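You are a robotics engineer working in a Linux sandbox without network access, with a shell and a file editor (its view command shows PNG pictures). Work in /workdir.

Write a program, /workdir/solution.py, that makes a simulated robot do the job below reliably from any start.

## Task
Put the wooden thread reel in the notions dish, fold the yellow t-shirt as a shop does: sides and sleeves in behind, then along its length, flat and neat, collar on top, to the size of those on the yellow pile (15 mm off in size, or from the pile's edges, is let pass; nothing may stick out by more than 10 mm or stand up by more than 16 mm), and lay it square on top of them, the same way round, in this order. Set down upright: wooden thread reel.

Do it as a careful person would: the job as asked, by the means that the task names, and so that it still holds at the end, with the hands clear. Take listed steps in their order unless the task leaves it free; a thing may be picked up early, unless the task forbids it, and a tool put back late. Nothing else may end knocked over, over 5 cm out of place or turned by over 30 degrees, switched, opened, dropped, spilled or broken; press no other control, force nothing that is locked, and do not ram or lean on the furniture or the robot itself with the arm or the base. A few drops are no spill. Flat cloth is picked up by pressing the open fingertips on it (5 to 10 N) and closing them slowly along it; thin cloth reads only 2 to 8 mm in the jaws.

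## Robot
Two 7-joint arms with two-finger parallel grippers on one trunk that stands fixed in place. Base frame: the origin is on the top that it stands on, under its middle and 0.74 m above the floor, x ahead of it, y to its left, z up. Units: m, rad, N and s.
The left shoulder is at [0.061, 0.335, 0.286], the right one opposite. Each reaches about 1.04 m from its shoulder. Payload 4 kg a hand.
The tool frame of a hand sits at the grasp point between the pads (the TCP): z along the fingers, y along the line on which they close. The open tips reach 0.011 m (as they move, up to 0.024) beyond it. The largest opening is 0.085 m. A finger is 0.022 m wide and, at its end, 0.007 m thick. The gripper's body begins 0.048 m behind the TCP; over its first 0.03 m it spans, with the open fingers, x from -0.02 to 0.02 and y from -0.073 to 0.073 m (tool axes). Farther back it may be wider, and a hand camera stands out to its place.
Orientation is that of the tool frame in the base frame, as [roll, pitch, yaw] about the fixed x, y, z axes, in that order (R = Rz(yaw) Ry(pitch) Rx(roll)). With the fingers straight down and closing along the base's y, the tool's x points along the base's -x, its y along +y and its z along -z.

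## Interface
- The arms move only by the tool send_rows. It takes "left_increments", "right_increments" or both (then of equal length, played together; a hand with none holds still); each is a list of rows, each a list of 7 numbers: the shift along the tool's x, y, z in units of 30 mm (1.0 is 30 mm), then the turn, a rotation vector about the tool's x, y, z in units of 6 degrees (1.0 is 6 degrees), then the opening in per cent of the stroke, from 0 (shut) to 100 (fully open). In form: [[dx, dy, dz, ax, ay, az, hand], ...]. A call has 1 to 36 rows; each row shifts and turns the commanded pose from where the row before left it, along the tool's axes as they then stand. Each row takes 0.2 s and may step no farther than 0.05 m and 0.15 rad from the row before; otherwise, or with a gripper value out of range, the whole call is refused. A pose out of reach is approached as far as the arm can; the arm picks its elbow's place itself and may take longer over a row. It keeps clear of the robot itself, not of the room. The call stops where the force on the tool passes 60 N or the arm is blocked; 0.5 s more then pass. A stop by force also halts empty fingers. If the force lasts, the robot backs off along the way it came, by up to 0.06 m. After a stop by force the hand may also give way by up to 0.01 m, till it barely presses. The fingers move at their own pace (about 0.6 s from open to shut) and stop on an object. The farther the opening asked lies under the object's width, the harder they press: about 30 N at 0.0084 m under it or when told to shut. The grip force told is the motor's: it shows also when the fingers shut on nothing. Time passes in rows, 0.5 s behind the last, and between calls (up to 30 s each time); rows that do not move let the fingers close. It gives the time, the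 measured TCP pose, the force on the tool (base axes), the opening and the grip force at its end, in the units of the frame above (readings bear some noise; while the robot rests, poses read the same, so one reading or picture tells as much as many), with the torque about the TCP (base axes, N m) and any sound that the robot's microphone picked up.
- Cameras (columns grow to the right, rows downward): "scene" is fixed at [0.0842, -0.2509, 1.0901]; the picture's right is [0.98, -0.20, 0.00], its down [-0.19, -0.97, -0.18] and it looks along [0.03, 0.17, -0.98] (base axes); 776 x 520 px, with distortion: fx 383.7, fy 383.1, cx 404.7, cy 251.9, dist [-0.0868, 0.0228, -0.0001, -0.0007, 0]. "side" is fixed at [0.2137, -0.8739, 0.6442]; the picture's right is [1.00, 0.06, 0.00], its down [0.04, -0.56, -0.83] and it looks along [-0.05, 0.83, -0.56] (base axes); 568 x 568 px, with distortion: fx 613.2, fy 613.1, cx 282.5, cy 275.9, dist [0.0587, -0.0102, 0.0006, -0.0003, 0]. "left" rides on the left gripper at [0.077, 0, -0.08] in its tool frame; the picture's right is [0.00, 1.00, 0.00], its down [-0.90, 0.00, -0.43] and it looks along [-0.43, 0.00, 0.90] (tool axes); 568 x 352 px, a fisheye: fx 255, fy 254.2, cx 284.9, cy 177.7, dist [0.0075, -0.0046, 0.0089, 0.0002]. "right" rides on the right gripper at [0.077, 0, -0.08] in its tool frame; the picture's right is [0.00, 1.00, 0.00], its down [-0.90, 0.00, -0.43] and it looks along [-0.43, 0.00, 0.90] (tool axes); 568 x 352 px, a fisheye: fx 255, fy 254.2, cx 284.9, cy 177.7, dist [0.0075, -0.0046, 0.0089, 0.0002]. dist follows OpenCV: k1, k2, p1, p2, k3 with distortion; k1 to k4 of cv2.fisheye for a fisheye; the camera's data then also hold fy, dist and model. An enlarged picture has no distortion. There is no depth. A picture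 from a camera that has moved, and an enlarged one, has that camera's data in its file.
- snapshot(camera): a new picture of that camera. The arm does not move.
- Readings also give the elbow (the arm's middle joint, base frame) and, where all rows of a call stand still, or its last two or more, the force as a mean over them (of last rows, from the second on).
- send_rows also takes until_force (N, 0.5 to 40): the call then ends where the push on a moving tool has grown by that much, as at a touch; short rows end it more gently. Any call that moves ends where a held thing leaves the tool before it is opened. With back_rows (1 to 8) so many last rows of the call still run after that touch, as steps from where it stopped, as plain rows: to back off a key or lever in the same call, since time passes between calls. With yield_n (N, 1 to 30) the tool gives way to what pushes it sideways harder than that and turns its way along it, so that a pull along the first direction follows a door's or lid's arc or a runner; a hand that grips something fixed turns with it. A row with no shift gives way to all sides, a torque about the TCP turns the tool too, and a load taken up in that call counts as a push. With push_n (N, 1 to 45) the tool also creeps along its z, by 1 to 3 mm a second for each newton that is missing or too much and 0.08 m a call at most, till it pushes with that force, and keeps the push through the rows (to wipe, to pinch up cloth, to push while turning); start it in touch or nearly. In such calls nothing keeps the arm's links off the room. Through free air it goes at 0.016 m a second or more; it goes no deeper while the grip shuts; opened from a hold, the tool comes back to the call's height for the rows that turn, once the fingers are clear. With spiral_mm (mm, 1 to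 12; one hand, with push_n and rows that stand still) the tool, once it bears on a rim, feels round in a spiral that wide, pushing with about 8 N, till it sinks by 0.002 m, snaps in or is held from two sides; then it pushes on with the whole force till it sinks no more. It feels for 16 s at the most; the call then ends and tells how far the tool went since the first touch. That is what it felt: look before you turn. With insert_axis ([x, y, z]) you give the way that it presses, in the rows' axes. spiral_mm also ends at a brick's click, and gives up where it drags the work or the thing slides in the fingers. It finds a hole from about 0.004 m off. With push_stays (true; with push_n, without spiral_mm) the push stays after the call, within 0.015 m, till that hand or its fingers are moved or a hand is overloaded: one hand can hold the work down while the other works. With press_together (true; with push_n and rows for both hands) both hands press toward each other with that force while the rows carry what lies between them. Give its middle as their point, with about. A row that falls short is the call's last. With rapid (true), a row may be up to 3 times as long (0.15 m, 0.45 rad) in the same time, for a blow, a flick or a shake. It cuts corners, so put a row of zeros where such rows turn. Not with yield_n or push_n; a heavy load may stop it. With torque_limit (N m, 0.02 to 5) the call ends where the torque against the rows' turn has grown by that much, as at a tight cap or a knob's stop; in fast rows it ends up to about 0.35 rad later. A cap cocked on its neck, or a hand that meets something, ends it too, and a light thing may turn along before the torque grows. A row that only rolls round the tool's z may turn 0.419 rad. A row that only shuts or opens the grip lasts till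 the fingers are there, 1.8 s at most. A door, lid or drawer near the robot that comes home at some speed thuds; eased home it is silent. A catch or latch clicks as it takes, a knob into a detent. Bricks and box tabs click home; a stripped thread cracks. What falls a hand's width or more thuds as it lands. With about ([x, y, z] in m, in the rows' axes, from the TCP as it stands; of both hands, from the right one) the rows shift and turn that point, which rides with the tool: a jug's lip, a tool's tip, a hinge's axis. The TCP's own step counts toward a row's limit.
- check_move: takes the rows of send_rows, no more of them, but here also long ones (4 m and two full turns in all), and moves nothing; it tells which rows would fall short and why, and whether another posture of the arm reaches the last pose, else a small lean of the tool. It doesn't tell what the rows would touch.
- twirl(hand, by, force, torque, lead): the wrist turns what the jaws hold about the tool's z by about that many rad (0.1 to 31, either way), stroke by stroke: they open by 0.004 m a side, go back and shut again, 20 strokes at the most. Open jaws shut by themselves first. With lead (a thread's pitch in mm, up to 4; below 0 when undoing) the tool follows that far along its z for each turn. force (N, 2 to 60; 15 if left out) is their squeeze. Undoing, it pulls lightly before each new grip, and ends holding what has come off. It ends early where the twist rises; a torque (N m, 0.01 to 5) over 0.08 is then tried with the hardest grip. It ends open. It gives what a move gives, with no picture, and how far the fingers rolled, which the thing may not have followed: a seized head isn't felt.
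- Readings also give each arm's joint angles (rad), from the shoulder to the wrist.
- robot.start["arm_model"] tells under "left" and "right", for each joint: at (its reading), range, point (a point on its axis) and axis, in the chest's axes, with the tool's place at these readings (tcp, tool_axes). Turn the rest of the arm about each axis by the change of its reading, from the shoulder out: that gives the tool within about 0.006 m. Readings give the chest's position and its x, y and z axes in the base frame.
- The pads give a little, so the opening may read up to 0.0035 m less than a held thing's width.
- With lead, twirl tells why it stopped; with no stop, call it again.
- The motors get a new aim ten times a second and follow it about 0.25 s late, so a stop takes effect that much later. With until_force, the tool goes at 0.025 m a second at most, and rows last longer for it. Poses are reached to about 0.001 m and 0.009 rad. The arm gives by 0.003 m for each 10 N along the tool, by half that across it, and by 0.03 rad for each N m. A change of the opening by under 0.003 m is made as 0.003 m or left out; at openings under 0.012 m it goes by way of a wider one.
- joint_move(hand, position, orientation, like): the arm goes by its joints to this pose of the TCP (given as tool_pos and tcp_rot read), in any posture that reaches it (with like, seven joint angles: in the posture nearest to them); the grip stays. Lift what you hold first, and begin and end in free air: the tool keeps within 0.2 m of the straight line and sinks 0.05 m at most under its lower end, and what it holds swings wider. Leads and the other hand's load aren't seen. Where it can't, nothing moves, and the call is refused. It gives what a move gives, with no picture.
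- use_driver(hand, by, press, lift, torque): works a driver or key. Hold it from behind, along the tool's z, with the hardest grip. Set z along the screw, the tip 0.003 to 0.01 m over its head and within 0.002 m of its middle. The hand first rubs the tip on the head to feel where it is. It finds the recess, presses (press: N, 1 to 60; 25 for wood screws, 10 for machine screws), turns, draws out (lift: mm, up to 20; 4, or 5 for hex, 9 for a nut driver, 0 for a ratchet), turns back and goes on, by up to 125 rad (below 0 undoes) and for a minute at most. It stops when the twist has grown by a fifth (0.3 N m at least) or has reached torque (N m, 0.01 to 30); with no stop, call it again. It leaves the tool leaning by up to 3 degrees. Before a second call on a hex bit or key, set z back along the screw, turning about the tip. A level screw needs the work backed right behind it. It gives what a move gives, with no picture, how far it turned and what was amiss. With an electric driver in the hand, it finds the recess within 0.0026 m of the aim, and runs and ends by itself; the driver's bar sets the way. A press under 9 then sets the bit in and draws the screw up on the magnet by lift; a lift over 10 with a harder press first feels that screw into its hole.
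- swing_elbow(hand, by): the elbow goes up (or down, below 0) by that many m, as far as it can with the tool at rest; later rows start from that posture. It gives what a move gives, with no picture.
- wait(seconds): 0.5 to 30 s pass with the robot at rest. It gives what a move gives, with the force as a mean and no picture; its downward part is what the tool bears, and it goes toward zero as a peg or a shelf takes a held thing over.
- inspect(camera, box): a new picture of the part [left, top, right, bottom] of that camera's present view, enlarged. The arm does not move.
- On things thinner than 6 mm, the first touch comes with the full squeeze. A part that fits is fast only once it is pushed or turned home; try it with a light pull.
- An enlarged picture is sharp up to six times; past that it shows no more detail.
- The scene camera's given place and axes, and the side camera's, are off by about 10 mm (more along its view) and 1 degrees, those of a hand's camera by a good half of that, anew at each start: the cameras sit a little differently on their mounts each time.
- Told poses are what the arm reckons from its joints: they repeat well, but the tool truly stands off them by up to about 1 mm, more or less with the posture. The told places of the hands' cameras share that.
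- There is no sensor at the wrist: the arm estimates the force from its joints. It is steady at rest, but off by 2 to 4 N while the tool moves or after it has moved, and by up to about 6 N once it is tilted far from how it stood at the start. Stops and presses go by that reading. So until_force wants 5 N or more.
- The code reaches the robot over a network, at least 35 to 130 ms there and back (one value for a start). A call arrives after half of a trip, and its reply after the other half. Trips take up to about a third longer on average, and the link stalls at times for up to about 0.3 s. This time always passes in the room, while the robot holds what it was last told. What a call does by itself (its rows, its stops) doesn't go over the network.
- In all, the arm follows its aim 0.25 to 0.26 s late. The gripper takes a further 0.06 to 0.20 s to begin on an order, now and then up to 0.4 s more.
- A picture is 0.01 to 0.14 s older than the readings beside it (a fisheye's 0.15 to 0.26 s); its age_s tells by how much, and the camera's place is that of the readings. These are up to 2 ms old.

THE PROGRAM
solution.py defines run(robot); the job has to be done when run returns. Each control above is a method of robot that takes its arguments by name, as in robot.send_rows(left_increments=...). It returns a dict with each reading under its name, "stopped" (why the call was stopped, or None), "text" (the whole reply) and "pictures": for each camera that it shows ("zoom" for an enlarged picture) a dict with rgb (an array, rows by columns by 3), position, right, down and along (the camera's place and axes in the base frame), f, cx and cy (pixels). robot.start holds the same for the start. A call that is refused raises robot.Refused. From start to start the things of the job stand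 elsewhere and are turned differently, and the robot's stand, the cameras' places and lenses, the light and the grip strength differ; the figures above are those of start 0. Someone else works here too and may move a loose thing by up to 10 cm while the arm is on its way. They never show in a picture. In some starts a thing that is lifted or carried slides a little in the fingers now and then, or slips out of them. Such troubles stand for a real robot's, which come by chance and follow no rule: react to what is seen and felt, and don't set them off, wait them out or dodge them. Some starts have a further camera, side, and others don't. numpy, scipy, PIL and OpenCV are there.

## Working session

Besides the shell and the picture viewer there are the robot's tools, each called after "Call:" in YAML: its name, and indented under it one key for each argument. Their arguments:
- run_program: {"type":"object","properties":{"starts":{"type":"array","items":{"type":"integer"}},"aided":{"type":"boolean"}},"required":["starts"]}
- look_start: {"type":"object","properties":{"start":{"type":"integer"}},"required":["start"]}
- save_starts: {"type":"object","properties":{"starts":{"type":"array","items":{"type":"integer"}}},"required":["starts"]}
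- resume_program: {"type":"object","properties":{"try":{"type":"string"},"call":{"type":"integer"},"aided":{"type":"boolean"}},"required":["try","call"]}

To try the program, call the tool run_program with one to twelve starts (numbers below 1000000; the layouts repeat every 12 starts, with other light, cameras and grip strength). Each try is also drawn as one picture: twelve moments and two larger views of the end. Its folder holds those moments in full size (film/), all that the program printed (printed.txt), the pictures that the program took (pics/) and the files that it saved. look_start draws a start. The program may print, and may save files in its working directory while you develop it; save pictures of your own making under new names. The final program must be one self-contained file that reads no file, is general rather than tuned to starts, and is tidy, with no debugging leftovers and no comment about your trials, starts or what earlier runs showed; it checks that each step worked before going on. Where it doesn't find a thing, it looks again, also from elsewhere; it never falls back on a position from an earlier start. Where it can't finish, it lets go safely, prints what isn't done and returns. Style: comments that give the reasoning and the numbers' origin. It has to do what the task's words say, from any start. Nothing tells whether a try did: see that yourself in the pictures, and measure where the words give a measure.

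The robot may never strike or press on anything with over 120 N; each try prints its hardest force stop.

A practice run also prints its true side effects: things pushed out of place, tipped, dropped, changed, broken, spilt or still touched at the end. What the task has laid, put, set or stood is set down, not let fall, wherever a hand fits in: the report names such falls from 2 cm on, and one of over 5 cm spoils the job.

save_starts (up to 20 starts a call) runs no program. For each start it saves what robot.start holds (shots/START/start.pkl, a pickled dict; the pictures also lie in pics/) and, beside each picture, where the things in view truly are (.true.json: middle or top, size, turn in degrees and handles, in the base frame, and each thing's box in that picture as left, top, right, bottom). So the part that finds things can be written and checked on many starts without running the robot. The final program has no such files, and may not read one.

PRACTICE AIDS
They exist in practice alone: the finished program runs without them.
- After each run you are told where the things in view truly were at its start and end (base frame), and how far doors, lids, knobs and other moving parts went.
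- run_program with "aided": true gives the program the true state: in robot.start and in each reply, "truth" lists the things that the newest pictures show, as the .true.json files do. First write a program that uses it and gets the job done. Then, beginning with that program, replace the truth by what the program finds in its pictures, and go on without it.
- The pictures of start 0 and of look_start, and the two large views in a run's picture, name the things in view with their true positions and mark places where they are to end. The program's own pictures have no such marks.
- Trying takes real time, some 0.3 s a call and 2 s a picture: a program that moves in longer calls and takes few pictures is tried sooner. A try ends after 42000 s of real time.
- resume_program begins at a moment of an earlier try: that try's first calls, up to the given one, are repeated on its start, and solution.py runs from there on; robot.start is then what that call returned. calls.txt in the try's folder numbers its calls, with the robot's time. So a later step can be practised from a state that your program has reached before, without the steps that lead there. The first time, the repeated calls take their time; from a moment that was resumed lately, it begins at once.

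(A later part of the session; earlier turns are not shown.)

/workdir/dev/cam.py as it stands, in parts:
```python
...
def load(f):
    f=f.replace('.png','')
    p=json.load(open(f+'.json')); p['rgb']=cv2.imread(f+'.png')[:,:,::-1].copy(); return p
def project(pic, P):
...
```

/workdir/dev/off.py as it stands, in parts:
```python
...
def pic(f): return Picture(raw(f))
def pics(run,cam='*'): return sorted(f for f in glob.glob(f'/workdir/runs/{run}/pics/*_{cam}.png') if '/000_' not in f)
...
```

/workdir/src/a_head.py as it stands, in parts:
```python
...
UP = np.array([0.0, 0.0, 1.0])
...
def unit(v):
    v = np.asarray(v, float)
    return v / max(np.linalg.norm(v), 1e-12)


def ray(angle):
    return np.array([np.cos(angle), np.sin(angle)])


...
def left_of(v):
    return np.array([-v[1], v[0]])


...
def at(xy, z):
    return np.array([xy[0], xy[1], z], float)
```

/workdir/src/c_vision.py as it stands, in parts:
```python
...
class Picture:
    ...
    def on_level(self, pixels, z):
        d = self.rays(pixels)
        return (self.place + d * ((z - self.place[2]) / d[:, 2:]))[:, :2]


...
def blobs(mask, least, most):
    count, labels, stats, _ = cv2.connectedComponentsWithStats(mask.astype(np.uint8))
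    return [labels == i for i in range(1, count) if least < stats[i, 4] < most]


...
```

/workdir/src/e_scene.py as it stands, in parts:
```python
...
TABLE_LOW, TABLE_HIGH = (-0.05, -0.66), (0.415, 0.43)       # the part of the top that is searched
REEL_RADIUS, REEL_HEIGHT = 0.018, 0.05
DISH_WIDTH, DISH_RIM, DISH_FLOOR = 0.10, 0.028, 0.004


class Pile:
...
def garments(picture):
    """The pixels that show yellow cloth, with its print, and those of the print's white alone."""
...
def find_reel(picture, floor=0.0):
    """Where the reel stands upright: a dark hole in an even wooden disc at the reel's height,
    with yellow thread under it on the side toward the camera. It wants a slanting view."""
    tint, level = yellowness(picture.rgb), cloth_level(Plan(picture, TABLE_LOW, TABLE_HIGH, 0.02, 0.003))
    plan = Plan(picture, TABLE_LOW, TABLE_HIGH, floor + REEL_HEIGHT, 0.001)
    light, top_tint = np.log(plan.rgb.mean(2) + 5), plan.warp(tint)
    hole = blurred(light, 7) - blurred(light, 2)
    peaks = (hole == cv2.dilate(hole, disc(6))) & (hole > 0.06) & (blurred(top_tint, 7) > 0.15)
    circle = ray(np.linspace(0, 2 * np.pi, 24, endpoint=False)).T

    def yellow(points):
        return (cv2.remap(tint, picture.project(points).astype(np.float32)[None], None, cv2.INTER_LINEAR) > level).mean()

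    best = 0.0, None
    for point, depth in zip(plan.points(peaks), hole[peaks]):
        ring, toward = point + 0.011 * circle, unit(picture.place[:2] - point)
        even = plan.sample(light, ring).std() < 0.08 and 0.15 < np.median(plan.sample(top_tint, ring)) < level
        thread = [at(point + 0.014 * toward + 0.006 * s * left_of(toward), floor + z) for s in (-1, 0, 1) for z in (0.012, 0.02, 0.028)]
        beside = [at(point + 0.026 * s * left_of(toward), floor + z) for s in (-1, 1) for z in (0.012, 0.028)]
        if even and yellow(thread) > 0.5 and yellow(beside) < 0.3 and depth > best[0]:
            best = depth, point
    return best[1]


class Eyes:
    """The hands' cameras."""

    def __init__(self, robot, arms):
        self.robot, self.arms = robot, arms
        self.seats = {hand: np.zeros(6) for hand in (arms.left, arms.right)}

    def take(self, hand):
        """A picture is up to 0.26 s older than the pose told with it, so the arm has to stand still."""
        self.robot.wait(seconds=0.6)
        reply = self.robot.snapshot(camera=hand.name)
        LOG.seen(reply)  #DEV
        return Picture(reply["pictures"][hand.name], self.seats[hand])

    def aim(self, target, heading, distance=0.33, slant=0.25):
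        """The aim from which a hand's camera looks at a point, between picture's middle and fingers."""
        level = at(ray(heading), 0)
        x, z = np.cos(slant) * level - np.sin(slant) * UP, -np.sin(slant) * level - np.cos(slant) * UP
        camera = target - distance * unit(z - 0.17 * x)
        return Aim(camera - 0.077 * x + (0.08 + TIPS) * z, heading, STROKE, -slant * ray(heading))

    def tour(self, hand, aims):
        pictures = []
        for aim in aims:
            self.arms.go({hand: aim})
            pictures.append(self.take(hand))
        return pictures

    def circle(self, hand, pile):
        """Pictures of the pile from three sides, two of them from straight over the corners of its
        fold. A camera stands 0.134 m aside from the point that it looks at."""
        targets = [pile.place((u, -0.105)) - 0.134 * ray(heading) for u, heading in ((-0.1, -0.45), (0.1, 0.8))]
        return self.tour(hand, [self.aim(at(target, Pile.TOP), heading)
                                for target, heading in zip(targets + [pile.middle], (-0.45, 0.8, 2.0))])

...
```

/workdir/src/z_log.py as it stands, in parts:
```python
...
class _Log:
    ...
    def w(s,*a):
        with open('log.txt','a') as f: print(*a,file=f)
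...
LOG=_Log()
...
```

```bash
cd /workdir; cut -c1-170 runs/043_start41/log.txt | head -70; ls runs/043_start41; cat dev/mont.py
```

```text
pile [0.18651578 0.11701345] 85.08482496566052 dict_values([array([-0.00160332, -0.00285593,  0.00026132, -0.00691892,  0.00251783,
        0.00082417]), array([-0.00075874,  0.00165183, -0.00248685,  0.00299337, -0.001858  ,
       -0.01018563])])
[196.6 r729] go 2 rows {} arrived=True 
    L [0.42, 0.2, 0.284] F[-1.6, 1.8, 1.6] gap 85.1 gf 0.1 q[0.43, 0.2, 0.11, 1.71, -0.02, 1.23, -0.31]
    R [0.3, -0.31, 0.364] F[-1.5, 0.5, 0.6] gap 85.1 gf 0.1 q[-0.24, -0.18, -0.26, 1.82, -0.04, 1.48, -0.01]
    T [[0.302, -0.54, 0.009], [0.4, -0.274, 0.012], [0.171, -0.107, 0.008], [0.115, -0.508, 0.001]] neck [0.186, -0.312, 0.006] open 0.7 top 0.037 [[0.083, -0.515, 0.004]
STEP Hem
[205.1 r778] go 29 rows {} arrived=True 
    L [0.381, -0.282, 0.025] F[-0.8, 2.0, 6.5] gap 42.3 gf 0.3 q[1.11, 1.2, 0.1, 0.71, -0.1, 1.23, -1.47]
    R [0.295, -0.526, 0.024] F[-1.1, 0.0, 8.2] gap 42.3 gf 1.2 q[-0.68, 0.58, 0.02, 2.32, -0.05, 0.24, 2.6]
[206.9 r792] go 6 rows {} arrived=True 
    L [0.383, -0.282, 0.026] F[-2.2, 0.4, 2.0] gap 3.6 gf 6.8 q[1.11, 1.21, 0.1, 0.69, -0.1, 1.25, -1.47]
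    R [0.296, -0.526, 0.026] F[0.5, 1.9, 10.0] gap 4.8 gf 5.0 q[-0.69, 0.57, 0.01, 2.33, -0.05, 0.24, 2.6]
[208.3 r804] go 4 rows {} arrived=True 
    R [0.296, -0.526, 0.026] F[-0.4, -0.1, 8.9] gap 4.8 gf 5.2 q[-0.68, 0.57, 0.02, 2.32, -0.05, 0.25, 2.59]
TIGHT 0.0034 [(0.0048, 5.0)] [(0.0048, 5.2)]
[209.8 r817] go 4 rows {} arrived=True 
    R [0.296, -0.526, 0.026] F[0.2, 1.2, 9.0] gap 4.8 gf 4.5 q[-0.68, 0.57, 0.02, 2.32, -0.04, 0.25, 2.59]
TIGHT 0.0034 [(0.0048, 5.2)] [(0.0048, 4.5)]
[211.2 r830] go 4 rows {} arrived=True 
    R [0.296, -0.526, 0.026] F[-0.2, 1.0, 9.4] gap 4.8 gf 4.7 q[-0.68, 0.57, 0.02, 2.32, -0.04, 0.25, 2.59]
TIGHT 0.001 [(0.0048, 4.5)] [(0.0048, 4.7)]
[216.0 r869] go 20 rows {} arrived=True 
    L [0.402, -0.5, 0.44] F[-0.3, 4.5, -0.1] gap 3.1 gf 5.7 q[1.16, 0.88, -0.06, 0.52, 0.06, 0.73, -0.44]
    R [0.173, -0.53, 0.454] F[-1.7, -1.5, 0.2] gap 3.1 gf 41.0 q[-0.66, -0.06, 0.1, 1.49, 0.23, 1.93, 1.48]
    T ZOOM
    T [[0.157, -0.541, 0.448], [0.417, -0.52, 0.449], [0.433, -0.573, 0.133], [0.126, -0.549, 0.156]] neck [0.289, -0.526, 0.073] open 0.16 top 0.449 [[0.13, -0.561, 0.17
[220.2 r906] go 16 rows {} arrived=True 
    L [0.384, -0.098, 0.033] F[-0.8, 1.2, 1.8] gap 3.1 gf 4.9 q[0.88, 0.84, -0.07, 1.52, 0.07, 0.77, -0.26]
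    R [0.144, -0.119, 0.037] F[-0.3, -0.4, 0.6] gap 3.1 gf 41.0 q[0.74, 0.55, -0.35, 2.47, 0.19, 0.25, -0.53]
[222.0 r918] go 6 rows {} arrived=True 
    L [0.392, -0.085, 0.093] F[-0.6, 1.6, -0.8] gap 30.0 gf 0.0 q[0.85, 0.74, -0.07, 1.49, 0.06, 0.91, -0.24]
    R [0.134, -0.107, 0.097] F[-1.5, 0.4, 0.4] gap 30.0 gf 0.1 q[0.64, 0.35, -0.52, 2.4, 0.06, 0.5, -0.48]
[224.7 r932] go 10 rows {} arrived=True 
    L [0.419, 0.2, 0.284] F[-3.0, 0.3, -1.0] gap 85.1 gf 0.1 q[0.46, 0.2, 0.14, 1.71, -0.03, 1.23, -0.32]
    R [0.301, -0.309, 0.364] F[-1.6, 1.4, 0.8] gap 84.8 gf 0.0 q[0.01, -0.17, -0.05, 1.83, -0.01, 1.48, -0.06]
    T [[0.123, -0.069, 0.011], [0.395, -0.054, 0.013], [0.429, -0.326, -0.09], [0.111, -0.355, 0.032]] neck [0.305, -0.433, 0.002] open 0.86 top 0.047 [[0.123, -0.069, 0.
lie 0.101988 0.0 (np.float64(0.9385245901639344), array([ 0.301, -0.448, -1.481, -0.085,  0.132]))
STEP crease
[231.7 r968] go 21 rows {} arrived=True 
    L [0.34, -0.074, 0.025] F[-2.2, 2.9, 11.0] gap 40.3 gf 1.0 q[0.84, 0.8, -0.19, 1.68, 0.22, 0.68, 0.32]
    R [0.384, -0.399, 0.024] F[-2.2, 1.5, 9.8] gap 40.3 gf 0.8 q[-0.15, 0.6, 0.09, 2.24, -0.15, 0.31, -1.12]
[234.1 r989] go 6 rows {} arrived=True 
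    L [0.341, -0.075, 0.026] F[-0.7, 3.1, 8.2] gap 3.9 gf 13.3 q[0.84, 0.8, -0.19, 1.68, 0.22, 0.68, 0.32]
    R [0.384, -0.4, 0.026] F[-1.4, -0.1, 9.5] gap 3.6 gf 11.4 q[-0.15, 0.59, 0.09, 2.24, -0.15, 0.31, -1.11]
[237.1 r1014] go 12 rows {} arrived=True 
    L [0.479, -0.108, 0.112] F[-0.1, 1.8, 1.7] gap 3.6 gf 13.0 q[0.69, 0.89, -0.25, 1.13, 0.22, 1.14, 0.63]
    R [0.48, -0.448, 0.112] F[-0.9, 1.4, 1.8] gap 3.6 gf 11.1 q[-0.16, 0.55, 0.18, 1.83, -0.13, 0.79, -1.18]
    T ZOOM
    T [[0.448, -0.088, -0.115], [0.493, -0.1, 0.046], [0.492, -0.397, -0.044], [0.48, -0.373, -0.2]] neck [0.475, -0.466, 0.021] open 0.14 top 0.103 [[0.448, -0.088, -0.1
[240.5 r1043] go 13 rows {} arrived=True 
    L [0.086, -0.108, 0.035] F[0.3, 2.2, 2.3] gap 3.6 gf 12.7 q[1.42, 0.7, -0.13, 1.87, 0.15, 0.58, -0.25]
    R [0.149, -0.449, 0.035] F[-0.1, 0.0, 1.4] gap 3.6 gf 10.9 q[-0.9, 0.59, 0.02, 2.46, -0.01, 0.47, -0.46]
[242.4 r1053] go 6 rows {} arrived=True 
    L [0.07, -0.111, 0.095] F[-1.8, 0.8, 0.4] gap 30.0 gf 0.1 q[1.44, 0.59, -0.15, 1.82, 0.13, 0.74, -0.26]
    R [0.132, -0.452, 0.096] F[-0.2, 1.2, 1.1] gap 30.5 gf 0.0 q[-1.01, 0.33, 0.02, 2.46, 0.0, 0.69, -0.37]
[247.0 r1056] go 16 rows {} arrived=True 
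    L [0.421, 0.198, 0.284] F[-2.6, 2.5, -1.1] gap 85.1 gf 0.1 q[0.66, 0.21, 0.39, 1.71, -0.08, 1.24, -0.25]
    R [0.3, -0.31, 0.363] F[-2.8, 1.1, 1.6] gap 84.8 gf 0.1 q[-0.46, -0.18, -0.42, 1.82, -0.07, 1.49, 0.05]
[249.6 r1058] jump 
    L [0.42, 0.2, 0.284] F[-2.4, 0.9, 1.2] gap 85.1 gf 0.1 q[0.37, 0.2, 0.04, 1.71, -0.0, 1.23, -0.33]
[251.9 r1059] jump 
    R [0.3, -0.31, 0.363] F[-0.9, 0.4, 0.1] gap 84.8 gf 0.0 q[0.08, -0.17, 0.0, 1.83, -0.0, 1.48, -0.07]
    T [[0.273, -0.054, 0.002], [0.129, -0.097, 0.016], [0.259, -0.373, 0.011], [0.404, -0.334, 0.011]] neck [0.196, -0.454, 0.002] open 0.73 top 0.02 [[0.071, -0.098, 0.0
lie 0.08802399999999999 0.000788 (np.float64(0.9579326923076923), array([ 0.207, -0.466, -1.399,  0.172,  0.045]))
STEP crease
[259.4 r1068] go 23 rows {} arrived=True 
    L [0.222, -0.082, 0.025] F[-0.7, 2.2, 8.3] gap 40.0 gf 0.6 q[1.0, 0.75, -0.28, 1.86, 0.35, 0.58, -0.12]
    R [0.283, -0.409, 0.025] F[-0.7, -0.3, 9.6] gap 40.3 gf 1.7 q[-0.46, 0.55, 0.04, 2.47, -0.56, 0.25, -0.36]
calls.txt
d01_v.jpg
d02_v.jpg
d03_v.jpg
d04_v.jpg
d05_v.jpg
film
film.png
log.txt
pics
printed.txt
solution.py
import sys,cv2,numpy as np
# mont.py out cols width files...
out,cols,w=sys.argv[1],int(sys.argv[2]),int(sys.argv[3])
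ims=[]
for f in sys.argv[4:]:
    im=cv2.imread(f); im=cv2.resize(im,(w,int(im.shape[0]*w/im.shape[1])),interpolation=cv2.INTER_AREA if w<im.shape[1] else cv2.INTER_CUBIC)
    t='/'.join(f.split('/')[-3:]).replace('/pics','').replace('.png','').replace('runs/','')
    cv2.putText(im,t,(3,13),0,0.42,(0,0,0),3);cv2.putText(im,t,(3,13),0,0.42,(255,255,255),1); ims.append(im)
rows=[]
for i in range(0,len(ims),cols):
    r=ims[i:i+cols]; h=max(x.shape[0] for x in r)
    r=[cv2.copyMakeBorder(x,0,h-x.shape[0],0,0,0) for x in r]+[np.zeros((h,w,3),np.uint8)]*(cols-len(r))
    rows.append(np.hstack(r))
cv2.imwrite(out,np.vstack(rows))
```

View /workdir/runs/043_start41/film.png

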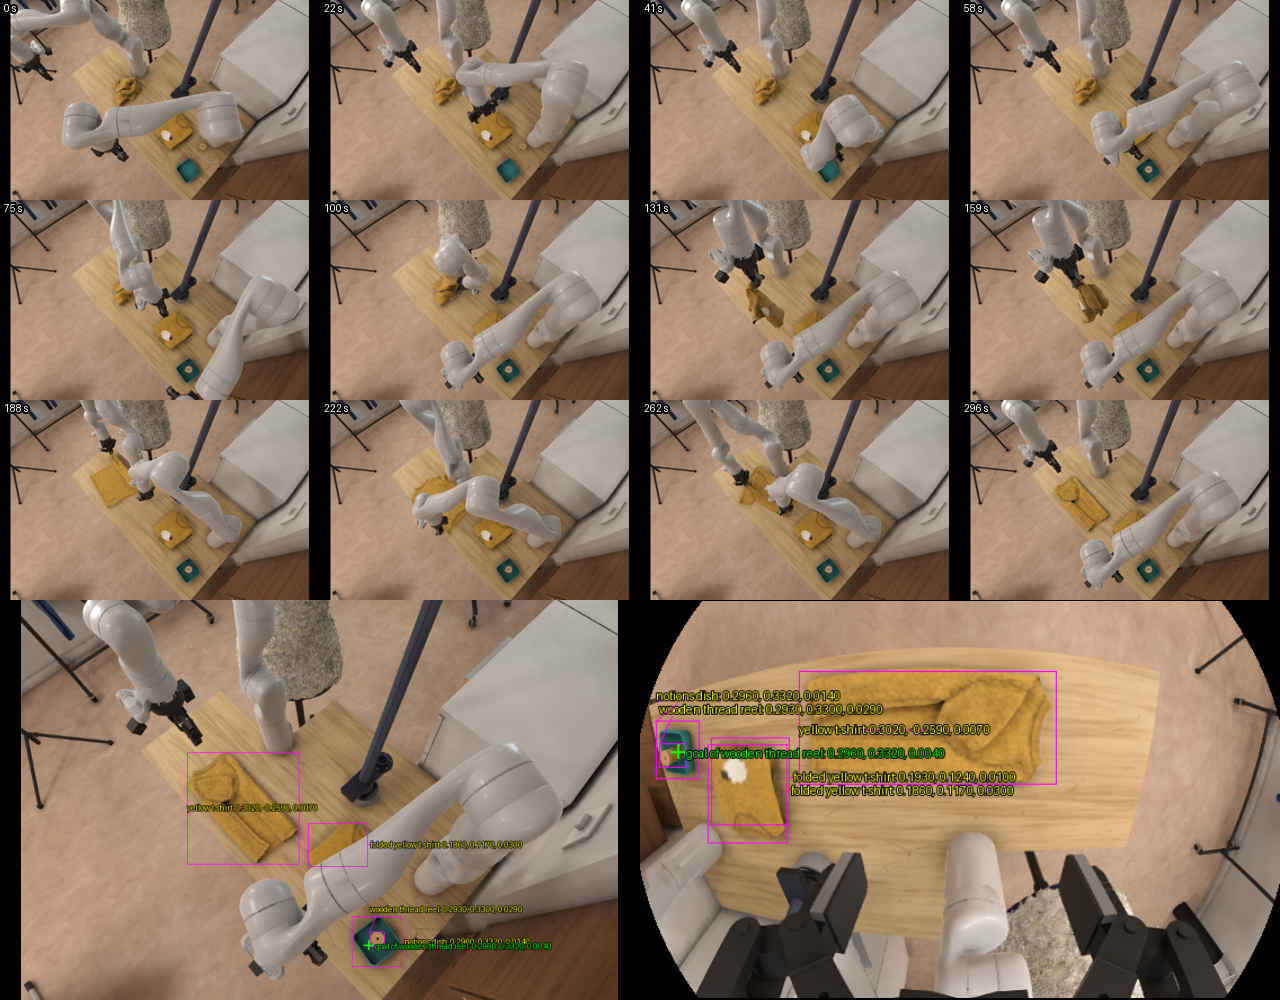

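```bash
cd /workdir; python3 dev/mont.py pics/a.png 3 440 runs/043_start41/d0*.jpg runs/043_start41/pics/*zoom.png; sed -n 70,120p runs/043_start41/log.txt | grep -v "^    [LR] " | cut -c1-150
```

```text
[261.7 r1087] go 6 rows {} arrived=True 
[265.3 r1115] go 14 rows {} arrived=True 
    T ZOOM
    T [[0.49, -0.093, 0.046], [0.493, -0.104, -0.126], [0.461, -0.392, -0.207], [0.517, -0.397, -0.023]] neck [0.474, -0.476, 0.018] open 0.14 top 0.1
[268.7 r1142] go 13 rows {} arrived=True 
[270.5 r1152] go 6 rows {} arrived=True 
[274.4 r1155] go 16 rows {} arrived=True 
    T [[0.125, -0.089, 0.007], [0.287, -0.064, 0.002], [0.42, -0.332, 0.006], [0.249, -0.372, 0.017]] neck [0.218, -0.459, 0.002] open 0.76 top 0.022 
lie 0.09199199999999999 0.0 (np.float64(0.9676413255360624), array([ 0.213, -0.472, -1.411,  0.181,  0.045]))
STEP far
flaps [np.float64(0.04419611050493122), np.float64(0.09616359776119296)]
[281.5 r1164] go 23 rows {} arrived=True 
[283.3 r1179] go 6 rows {} arrived=True 
[287.8 r1215] go 19 rows {} arrived=True 
[289.8 r1228] go 7 rows {} arrived=True 
[294.1 r1232] go 18 rows {} arrived=True 
    T [[0.288, -0.057, 0.007], [0.333, -0.072, 0.015], [0.265, -0.338, 0.022], [0.344, -0.362, 0.012]] neck [0.291, -0.437, 0.002] open 0.54 top 0.029
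STEP END
```

View /workdir/pics/a.png

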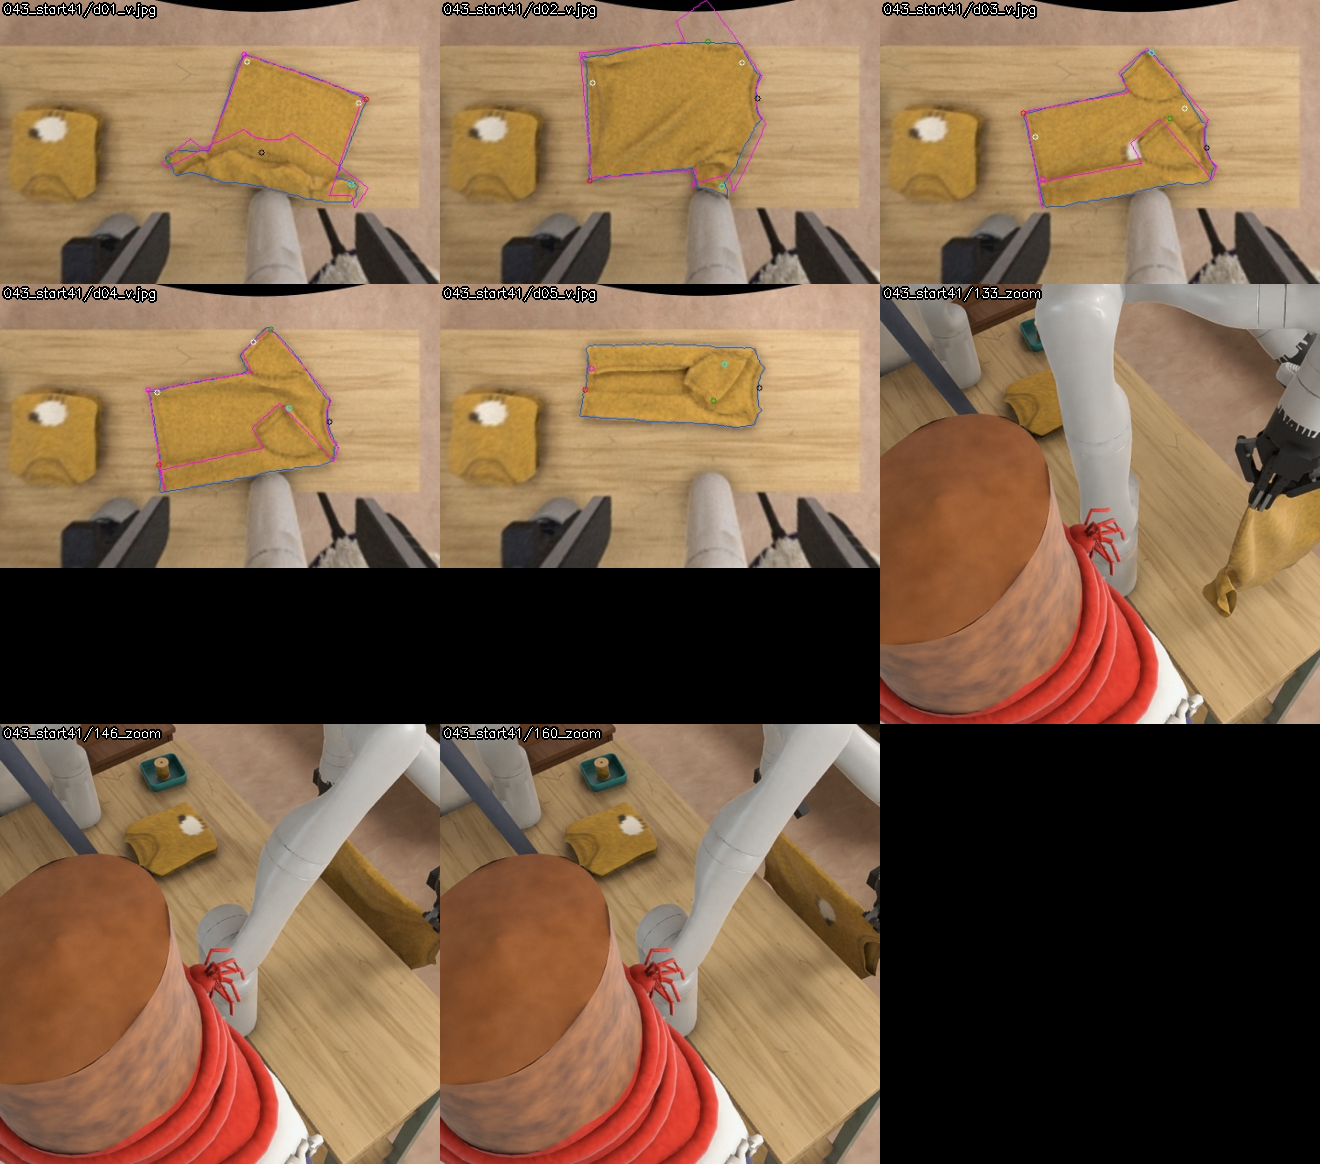

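```bash
cd /workdir; cut -c1-200 runs/042_start44/log.txt | grep -v "^    T" | head -70; ls runs/042_start44/pics/*.png | xargs -n1 basename | tr '\n' ' '
```

```text
[9.3 r6] jump 
    L [0.304, 0.197, 0.323] F[-1.0, 0.0, 0.9] gap 85.1 gf 0.0 q[0.45, 0.08, -0.05, 1.75, 0.01, 1.51, -0.5]
[17.6 r11] jump 
    R [0.3, -0.31, 0.363] F[-1.2, 1.6, -0.3] gap 85.1 gf 0.1 q[0.08, -0.18, 0.0, 1.83, -0.0, 1.48, -0.07]
[22.7 r15] go 16 rows {} arrived=True 
    L [0.213, 0.082, 0.243] F[-2.5, 0.2, 1.6] gap 85.1 gf 0.1 q[0.82, 0.22, -0.4, 1.88, 0.21, 1.28, 0.44]
[26.7 r19] go 10 rows {} arrived=True 
    L [0.256, 0.103, 0.243] F[-0.8, -0.9, -0.7] gap 85.1 gf 0.0 q[0.66, 0.24, -0.13, 1.84, -0.06, 1.3, -0.33]
[30.6 r22] go 10 rows {} arrived=True 
    L [0.245, 0.151, 0.244] F[-1.6, -0.4, -0.7] gap 85.1 gf 0.0 q[0.58, 0.07, 0.08, 2.04, -0.23, 1.2, -1.36]
[34.9 r26] go 9 rows {} arrived=True 
    L [0.304, 0.199, 0.324] F[-1.2, -0.3, -0.3] gap 85.1 gf 0.1 q[0.53, 0.08, 0.04, 1.74, -0.0, 1.52, -0.48]
reel [0.29008985 0.34649733] [0.185 0.372] False
[39.2 r30] go 6 rows {} arrived=True 
    L [0.231, 0.386, 0.142] F[-2.2, -0.5, 0.8] gap 85.1 gf 0.1 q[0.04, 0.32, 0.44, 2.25, -0.1, 1.01, 0.19]
[41.7 r32] go 2 rows {} arrived=True 
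    L [0.212, 0.378, 0.097] F[-2.3, -1.1, 1.9] gap 64.3 gf 0.0 q[0.01, 0.42, 0.4, 2.36, -0.16, 0.81, 0.25]
[44.3 r34] go 2 rows {'until_force': 15} arrived=True 
    L [0.192, 0.373, 0.05] F[-2.3, -0.5, 0.8] gap 64.3 gf 0.0 q[-0.05, 0.56, 0.33, 2.46, -0.25, 0.58, 0.33]
[46.6 r36] go 4 rows {} arrived=True 
    L [0.192, 0.372, 0.05] F[-1.5, -0.1, 0.7] gap 35.2 gf 19.5 q[-0.04, 0.56, 0.33, 2.47, -0.24, 0.57, 0.33]
[48.1 r38] go 3 rows {} arrived=False stopped in row 3 (left hand): the held thing left the tool; the commanded pose is now the measured one
    >> stopped in row 3 (left hand): the held thing left the tool; the commanded pose is now the measured one
    L [0.192, 0.373, 0.091] F[-0.8, -0.1, -0.6] gap 30.1 gf 0.0 q[0.02, 0.41, 0.4, 2.44, -0.16, 0.74, 0.25]
STEP MISHAP stopped in row 3 (left hand): the held thing left the tool; the commanded pose is now the measured one
[50.4 r39] go 8 rows {} arrived=True 
    L [0.226, 0.383, 0.174] F[-1.0, -0.7, -0.3] gap 47.7 gf 0.0 q[0.08, 0.22, 0.43, 2.22, -0.05, 1.12, 0.13]
[52.3 r41] go 6 rows {} arrived=True 
    L [0.303, 0.196, 0.322] F[-2.1, 0.5, -0.1] gap 85.1 gf 0.0 q[0.56, 0.08, 0.06, 1.75, 0.01, 1.51, -0.5]
[55.8 r44] go 3 rows {} arrived=True 
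    L [0.361, 0.298, 0.284] F[-0.8, 0.1, 0.8] gap 85.1 gf 0.0 q[0.32, 0.07, 0.22, 1.87, -0.0, 1.28, -0.09]
reel [0.28911558 0.34439734] [0.141 0.043] False
[62.3 r49] go 18 rows {} arrived=True 
    L [0.149, 0.012, 0.144] F[-1.2, 0.0, 0.8] gap 85.1 gf 0.0 q[1.06, 0.49, -0.33, 1.87, 0.15, 1.09, -0.16]
STEP MISHAP the reel is no longer where it was seen
[65.9 r52] go 8 rows {} arrived=True 
    L [0.155, -0.012, 0.231] F[-1.2, 1.4, -0.9] gap 85.1 gf 0.0 q[1.05, 0.42, -0.35, 1.65, 0.12, 1.37, -0.13]
[70.9 r56] go 18 rows {} arrived=True 
    L [0.36, 0.298, 0.283] F[-1.1, -0.6, 1.0] gap 85.1 gf 0.1 q[0.31, 0.07, 0.22, 1.87, -0.01, 1.28, -0.08]
reel [0.28916636 0.34422559] [0.141 0.043] False
[77.4 r61] go 18 rows {} arrived=True 
    L [0.152, 0.012, 0.148] F[-0.6, -0.2, 0.6] gap 85.1 gf 0.1 q[1.04, 0.49, -0.34, 1.87, 0.15, 1.09, -0.16]
STEP MISHAP the reel is no longer where it was seen
[81.1 r64] go 8 rows {} arrived=True 
    L [0.158, -0.012, 0.234] F[-0.5, 0.6, -0.7] gap 85.1 gf 0.0 q[1.04, 0.42, -0.36, 1.64, 0.12, 1.38, -0.14]
[86.0 r67] go 18 rows {} arrived=True 
    L [0.36, 0.299, 0.284] F[-0.8, 0.1, 0.8] gap 85.1 gf 0.0 q[0.3, 0.07, 0.21, 1.87, -0.01, 1.28, -0.09]
reel [0.28920558 0.34427735] [0.141 0.043] False
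[91.8 r72] go 18 rows {} arrived=True 
    L [0.148, 0.01, 0.146] F[-0.4, 0.8, -0.7] gap 85.1 gf 0.0 q[1.06, 0.5, -0.34, 1.86, 0.16, 1.09, -0.18]
STEP MISHAP the reel is no longer where it was seen
[95.4 r75] go 8 rows {} arrived=True 
    L [0.154, -0.013, 0.233] F[-1.5, -0.4, 0.2] gap 85.1 gf 0.0 q[1.04, 0.41, -0.36, 1.65, 0.12, 1.37, -0.14]
[97.0 r76] go 5 rows {} arrived=True 
    L [0.272, 0.12, 0.303] F[0.6, 0.3, 1.1] gap 85.1 gf 0.0 q[0.63, 0.07, -0.15, 1.81, 0.0, 1.36, 0.11]
reel [0.28871551 0.34616378] [0.176 0.332] False
[101.2 r81] go 10 rows {} arrived=True 
    L [0.229, 0.331, 0.138] F[-1.5, -0.7, 0.2] gap 85.1 gf 0.1 q[0.18, 0.33, 0.22, 2.26, -0.05, 1.0, 0.11]
[104.2 r84] go 1 rows {} arrived=True 
    L [0.239, 0.33, 0.14] F[-0.7, 0.1, 0.8] gap 85.1 gf 0.0 q[0.19, 0.32, 0.22, 2.25, -0.05, 1.0, 0.11]
[106.6 r86] go 2 rows {} arrived=True 
    L [0.219, 0.33, 0.094] F[-1.3, 0.4, 0.1] gap 64.3 gf 0.0 q[0.19, 0.42, 0.24, 2.36, -0.09, 0.79, 0.16]
[109.2 r88] go 2 rows {'until_force': 15} arrived=True 
    L [0.199, 0.33, 0.048] F[-0.9, 0.5, 1.5] gap 64.3 gf 0.0 q[0.15, 0.56, 0.19, 2.46, -0.15, 0.56, 0.21]
[110.8 r89] go 4 rows {} arrived=True 
    L [0.199, 0.33, 0.048] F[-1.8, -0.8, -0.4] gap 49.9 gf 39.5 q[0.17, 0.55, 0.2, 2.47, -0.14, 0.55, 0.2]
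STEP MISHAP the reel is not in the fingers
[113.0 r91] go 8 rows {} arrived=True 
    L [0.234, 0.328, 0.132] F[0.3, 0.0, -0.3] gap 62.1 gf 0.0 q[0.22, 0.32, 0.25, 2.28, -0.06, 0.95, 0.11]
[115.2 r93] go 7 rows {} arrived=True 
000_left.png 000_right.png 000_scene.png 000_side.png 006_left.png 010_left.png 014_left.png 017_left.png 021_left.png 025_left.png 035_left.png 038_left.png 042_left.png 047_left.png 051_left.png 056_left.png 060_left.png 065_left.png 069_left.png 072_left.png 081_left.png 085_left.png 
```

```bash
cd /workdir; d=runs/042_start44/pics; python3 dev/mont.py pics/a.png 3 568 $d/021_left.png $d/025_left.png $d/035_left.png $d/038_left.png $d/069_left.png $d/072_left.png; python3 - <<'E'
import json
t=json.load(open('/workdir/shots/8/pics/000_scene.true.json'))
for x in t['things']:
    if 'reel' in x['name'] or 'dish' in x['name']: print(x)
E
grep -h "held thing left" runs/0[34]*/log.txt | grep -v ">>" | cut -c1-120 | grep -v STEP | awk '{print $1}' | tr '\n' ' '; grep -l "held thing left" runs/0[234]*/log.txt | tr '\n' ' '
```

```text
{'name': 'wooden thread reel', 'centre': [0.185, 0.371, 0.025], 'size': [0.036, 0.036, 0.05], 'yaw': 68.0, 'tilt': 0, 'foot_top_z': [0.0, 0.05], 'box': [424, 112, 436, 131]}
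{'name': 'notions dish', 'top': [0.291, 0.344, 0.004], 'size': [0.088, 0.088], 'yaw': 158.0}
[293.0 [288.7 [253.6 [177.0 [286.2 [369.7 [668.8 [276.4 [276.8 [48.1 runs/022_start4/log.txt runs/022_start7/log.txt runs/022_start9/log.txt runs/031_start13/log.txt runs/031_start14/log.txt runs/031_start16/log.txt runs/031_start18/log.txt runs/033_start27/log.txt runs/033_start28/log.txt runs/034_start26/log.txt runs/035_start26/log.txt runs/042_start44/log.txt 
```

View /workdir/pics/a.png

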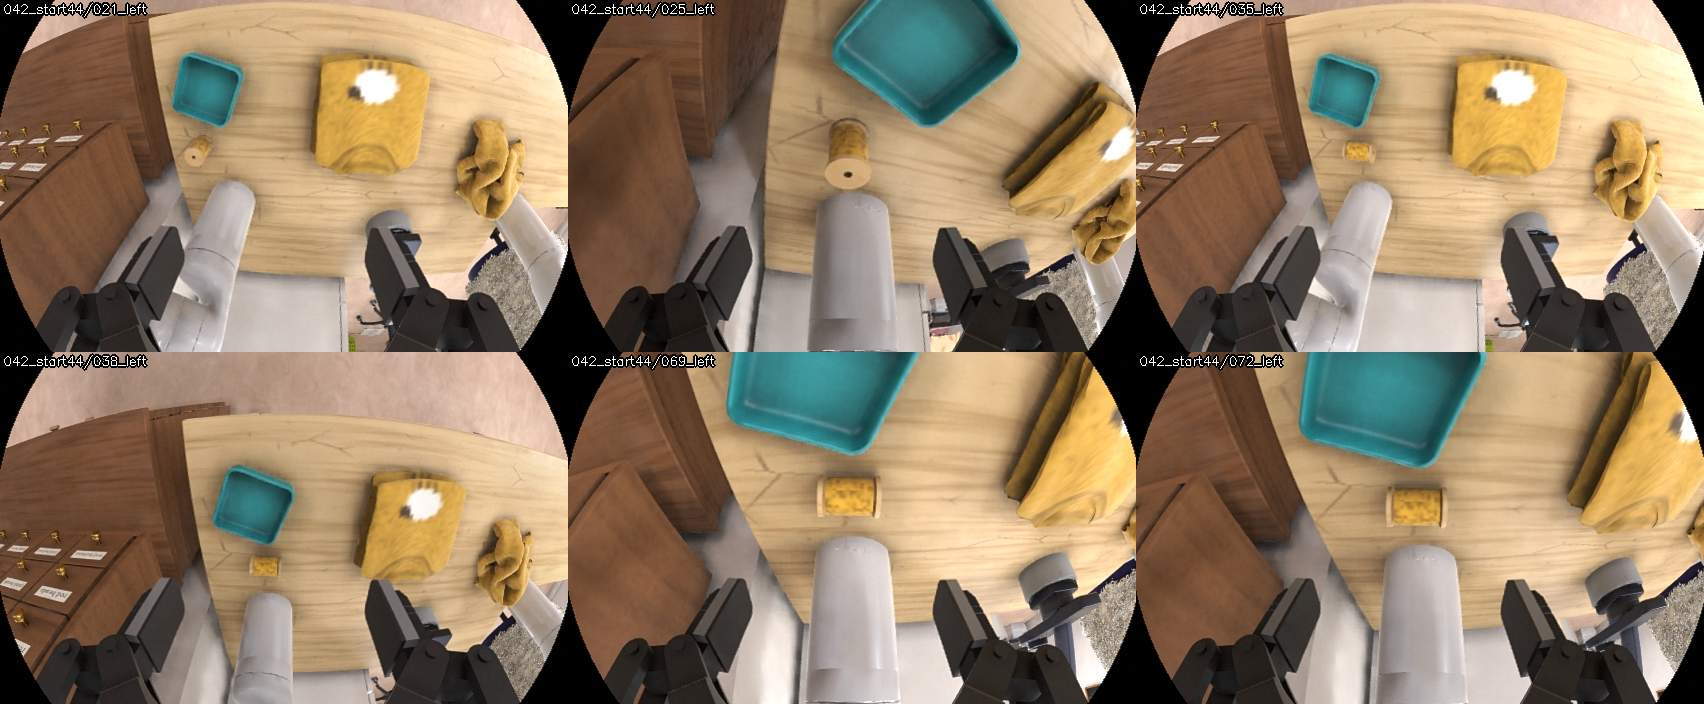

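```bash
cd /workdir; python3 - <<'E'
import re
s=open('src/e_scene.py').read()
s=s.replace('''REEL_RADIUS, REEL_HEIGHT = 0.018, 0.05
''','''REEL_RADIUS, REEL_HEIGHT = 0.018, 0.05
THREAD_RADIUS, THREAD_LENGTH = 0.016, 0.04      # the yellow part, between the two wooden discs
''')
s=s.replace('''        beside = [at(point + 0.026 * s * left_of(toward), floor + z) for s in (-1, 1) for z in (0.012, 0.028)]
        if even and yellow(thread) > 0.5 and yellow(beside) < 0.3 and depth > best[0]:
            best = depth, point
    return best[1]
''','''        beside = [at(point + 0.026 * s * left_of(toward), floor + z) for s in (-1, 1) for z in (0.012, 0.028)]
        before = [at(point + d * toward, floor) for d in (0.026, 0.032, 0.038)]     # a shirt's corner goes on there
        if even and yellow(thread) > 0.5 and max(yellow(beside), yellow(before)) < 0.3 and depth > best[0]:
            best = depth, point
    return best[1]


def thread_shape(picture, middle, axis):
    """The pixels in which the thread of a reel shows: the disc nearer to the camera hides a part."""
    axis = axis * np.sign(axis @ (picture.place - middle))
    side = unit(np.cross(axis, picture.place - middle))
    circle = ray(np.linspace(0, 2 * np.pi, 24, endpoint=False)).T @ np.array([side, np.cross(axis, side)])
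    shape = np.zeros(picture.rgb.shape[:2], np.uint8)
    for value, radius, ends in ((1, THREAD_RADIUS, (-THREAD_LENGTH, THREAD_LENGTH)), (0, REEL_RADIUS, (THREAD_LENGTH, REEL_HEIGHT))):
        pixels = picture.project(np.vstack([middle + end / 2 * axis + radius * circle for end in ends]))
        cv2.fillConvexPoly(shape, cv2.convexHull(np.round(pixels * 16).astype(np.int32)), value, shift=4)
    return shape > 0


def find_fallen_reel(picture):
    """The middle and the axis' bearing of a reel that lies on its side: a patch of yellow that
    has the shape of its thread, and is not matched as well by a standing reel."""
    def fit(patch, axis, z):
        seen = middle = picture.on_level(np.argwhere(patch).mean(0)[::-1], z)[0]
        shape = thread_shape(picture, at(middle, z), axis)
        if shape.any():
            middle = 2 * seen - picture.on_level(np.argwhere(shape).mean(0)[::-1], z)[0]
            shape = thread_shape(picture, at(middle, z), axis)
        return (shape & patch).sum() / (shape | patch).sum(), middle

    for patch in blobs(garments(picture)[0], 200, 8000):
        standing, place = fit(patch, UP, REEL_HEIGHT / 2)
        if standing > 0.25 and (place > TABLE_LOW).all() and (place < TABLE_HIGH).all():
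            angles = np.radians(np.arange(0, 180, 4))
            fits = [fit(patch, at(ray(angle), 0), REEL_RADIUS) for angle in angles]
            best = int(np.argmax([match for match, _ in fits]))
            LOG.w('fallen', place.round(3), round(standing, 2), round(fits[best][0], 2), fits[best][1].round(3), round(np.degrees(angles[best])))  #DEV
            if fits[best][0] > max(0.78, standing + 0.05):
                return fits[best][1], angles[best]
    return None
''')
open('src/e_scene.py','w').write(s)
E
cat > dev/t13.py <<'E'
exec(open('/workdir/dev/off.py').read())
import time
out=[]; LOG.w=lambda *a: out.append(a[1:])
for run in sys.argv[1:]:
    for f in pics(run,'left')[:20 if '44' in run else 8]:
        p=pic(f); out.clear(); t=time.time(); r=find_fallen_reel(p); t=time.time()-t; u=find_reel(p)
        print(run[-2:],f[-12:-9],p.place.round(2),'up',u if u is None else u.round(3),'LYING' if r else '',[(float(o[1]),float(o[2]),o[3].tolist(),o[4]) for o in out],round(t,1))
E
python3 dev/t13.py 042_start44 042_start41
```

```text
44 006 [0.39 0.19 0.39] up [0.185 0.379]  [] 0.0
44 010 [ 0.2  -0.01  0.3 ] up [0.19  0.375]  [(0.83, 0.77, [0.183, 0.363], 48)] 0.1
44 014 [0.34 0.06 0.3 ] up [0.188 0.381]  [(0.87, 0.74, [0.201, 0.369], 144)] 0.1
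44 017 [0.31 0.22 0.3 ] up None  [(0.59, 0.69, [0.255, -0.134], 24)] 0.1
44 021 [0.39 0.19 0.39] up [0.185 0.379]  [] 0.0
44 025 [0.33 0.41 0.18] up [0.183 0.375]  [(0.93, 0.71, [0.201, 0.381], 16), (0.28, 0.35, [0.239, 0.009], 152)] 0.2
44 035 [0.39 0.19 0.39] up None LYING [(0.54, 0.9, [0.182, 0.336], 88)] 0.1
44 038 [0.44 0.3  0.36] up None LYING [(0.54, 0.92, [0.18, 0.334], 88)] 0.1
44 042 [ 0.17 -0.08  0.2 ] up None  [] 0.0
44 047 [0.44 0.3  0.36] up None LYING [(0.56, 0.92, [0.18, 0.334], 88)] 0.1
44 051 [ 0.18 -0.08  0.2 ] up None  [] 0.0
44 056 [0.44 0.3  0.36] up [0.174 0.335] LYING [(0.55, 0.94, [0.18, 0.334], 88)] 0.1
44 060 [ 0.17 -0.08  0.2 ] up None  [] 0.0
44 065 [0.32 0.05 0.38] up [0.182 0.337] LYING [(0.71, 0.88, [0.185, 0.334], 84)] 0.1
44 069 [0.33 0.33 0.18] up [0.189 0.336] LYING [(0.58, 0.91, [0.183, 0.335], 80)] 0.1
44 072 [0.34 0.33 0.18] up [0.189 0.336] LYING [(0.59, 0.91, [0.183, 0.335], 80)] 0.1
44 081 [0.32 0.05 0.38] up [0.194 0.354] LYING [(0.72, 0.87, [0.186, 0.335], 88)] 0.1
44 085 [0.34 0.36 0.18] up None LYING [(0.6, 0.94, [0.182, 0.335], 88)] 0.1
41 006 [0.39 0.19 0.39] up [0.153 0.303]  [] 0.0
41 010 [ 0.2  -0.01  0.3 ] up [0.153 0.302]  [(0.81, 0.73, [0.158, 0.282], 108)] 0.1
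41 014 [0.34 0.06 0.3 ] up [0.153 0.301]  [(0.84, 0.73, [0.165, 0.285], 124)] 0.2
41 017 [0.31 0.22 0.3 ] up [0.153 0.302]  [(0.78, 0.39, [0.168, 0.294], 152), (0.41, 0.49, [0.279, -0.26], 172), (0.33, 0.35, [0.128, -0.304], 144)] 0.5
41 021 [0.39 0.19 0.39] up [0.153 0.304]  [] 0.0
41 024 [0.31 0.25 0.17] up [0.149 0.302]  [(0.93, 0.73, [0.167, 0.296], 160)] 0.1
41 033 [0.41 0.33 0.12] up None  [(0.32, 0.35, [0.201, 0.331], 84)] 0.1
41 040 [0.39 0.19 0.39] up [0.292 0.33 ]  [] 0.0
```

```bash
cd /workdir; cat dev/truth.py; grep -h "^reel" runs/042_*/log.txt | grep False | sort -u | head -20
```

```text
import numpy as np
# layout: reel, dish, pile top (x,y,yaw)
TR={0:((.191,.326),(.297,.296),(.192,.058,111)),1:((.17,.37),(.285,.368),(.228,.125,73)),2:((.176,.341),(.313,.347),(.218,.117,105)),
3:((.192,.322),(.296,.346),(.19,.102,72)),4:((.171,.362),(.338,.361),(.228,.122,98)),5:((.151,.303),(.296,.332),(.186,.117,85)),
6:((.192,.351),(.301,.334),(.228,.133,84)),7:((.154,.346),(.332,.311),(.201,.101,97)),8:((.185,.371),(.291,.344),(.246,.087,92)),
9:((.174,.385),(.284,.309),(.214,.108,67)),10:((.17,.323),(.3,.355),(.232,.095,61)),11:((.207,.329),(.319,.324),(.237,.067,62))}
TR={k:[np.array(x) for x in v] for k,v in TR.items()}
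reel [0.28123656 0.31072229] [0.171 0.387] False
reel [0.28208786 0.36847293] [0.168 0.371] False
reel [0.28871551 0.34616378] [0.176 0.332] False
reel [0.28911558 0.34439734] [0.141 0.043] False
reel [0.28916636 0.34422559] [0.141 0.043] False
reel [0.28920558 0.34427735] [0.141 0.043] False
reel [0.28932843 0.34601182] [0.189 0.349] False
reel [0.29008985 0.34649733] [0.185 0.372] False
reel [0.29570389 0.29708076] [0.191 0.326] False
reel [0.29586497 0.34599632] [0.193 0.323] False
reel [0.29602    0.33186004] [0.153 0.304] False
reel [0.29996607 0.33437774] [0.192 0.351] False
reel [0.30045974 0.35392436] [0.172 0.323] False
reel [0.31284782 0.34806663] [0.176 0.341] False
reel [0.31968763 0.32567024] [0.206 0.331] False
reel [0.33345109 0.31191155] [0.156 0.347] False
reel [0.33775002 0.36149997] [0.172 0.363] False
```

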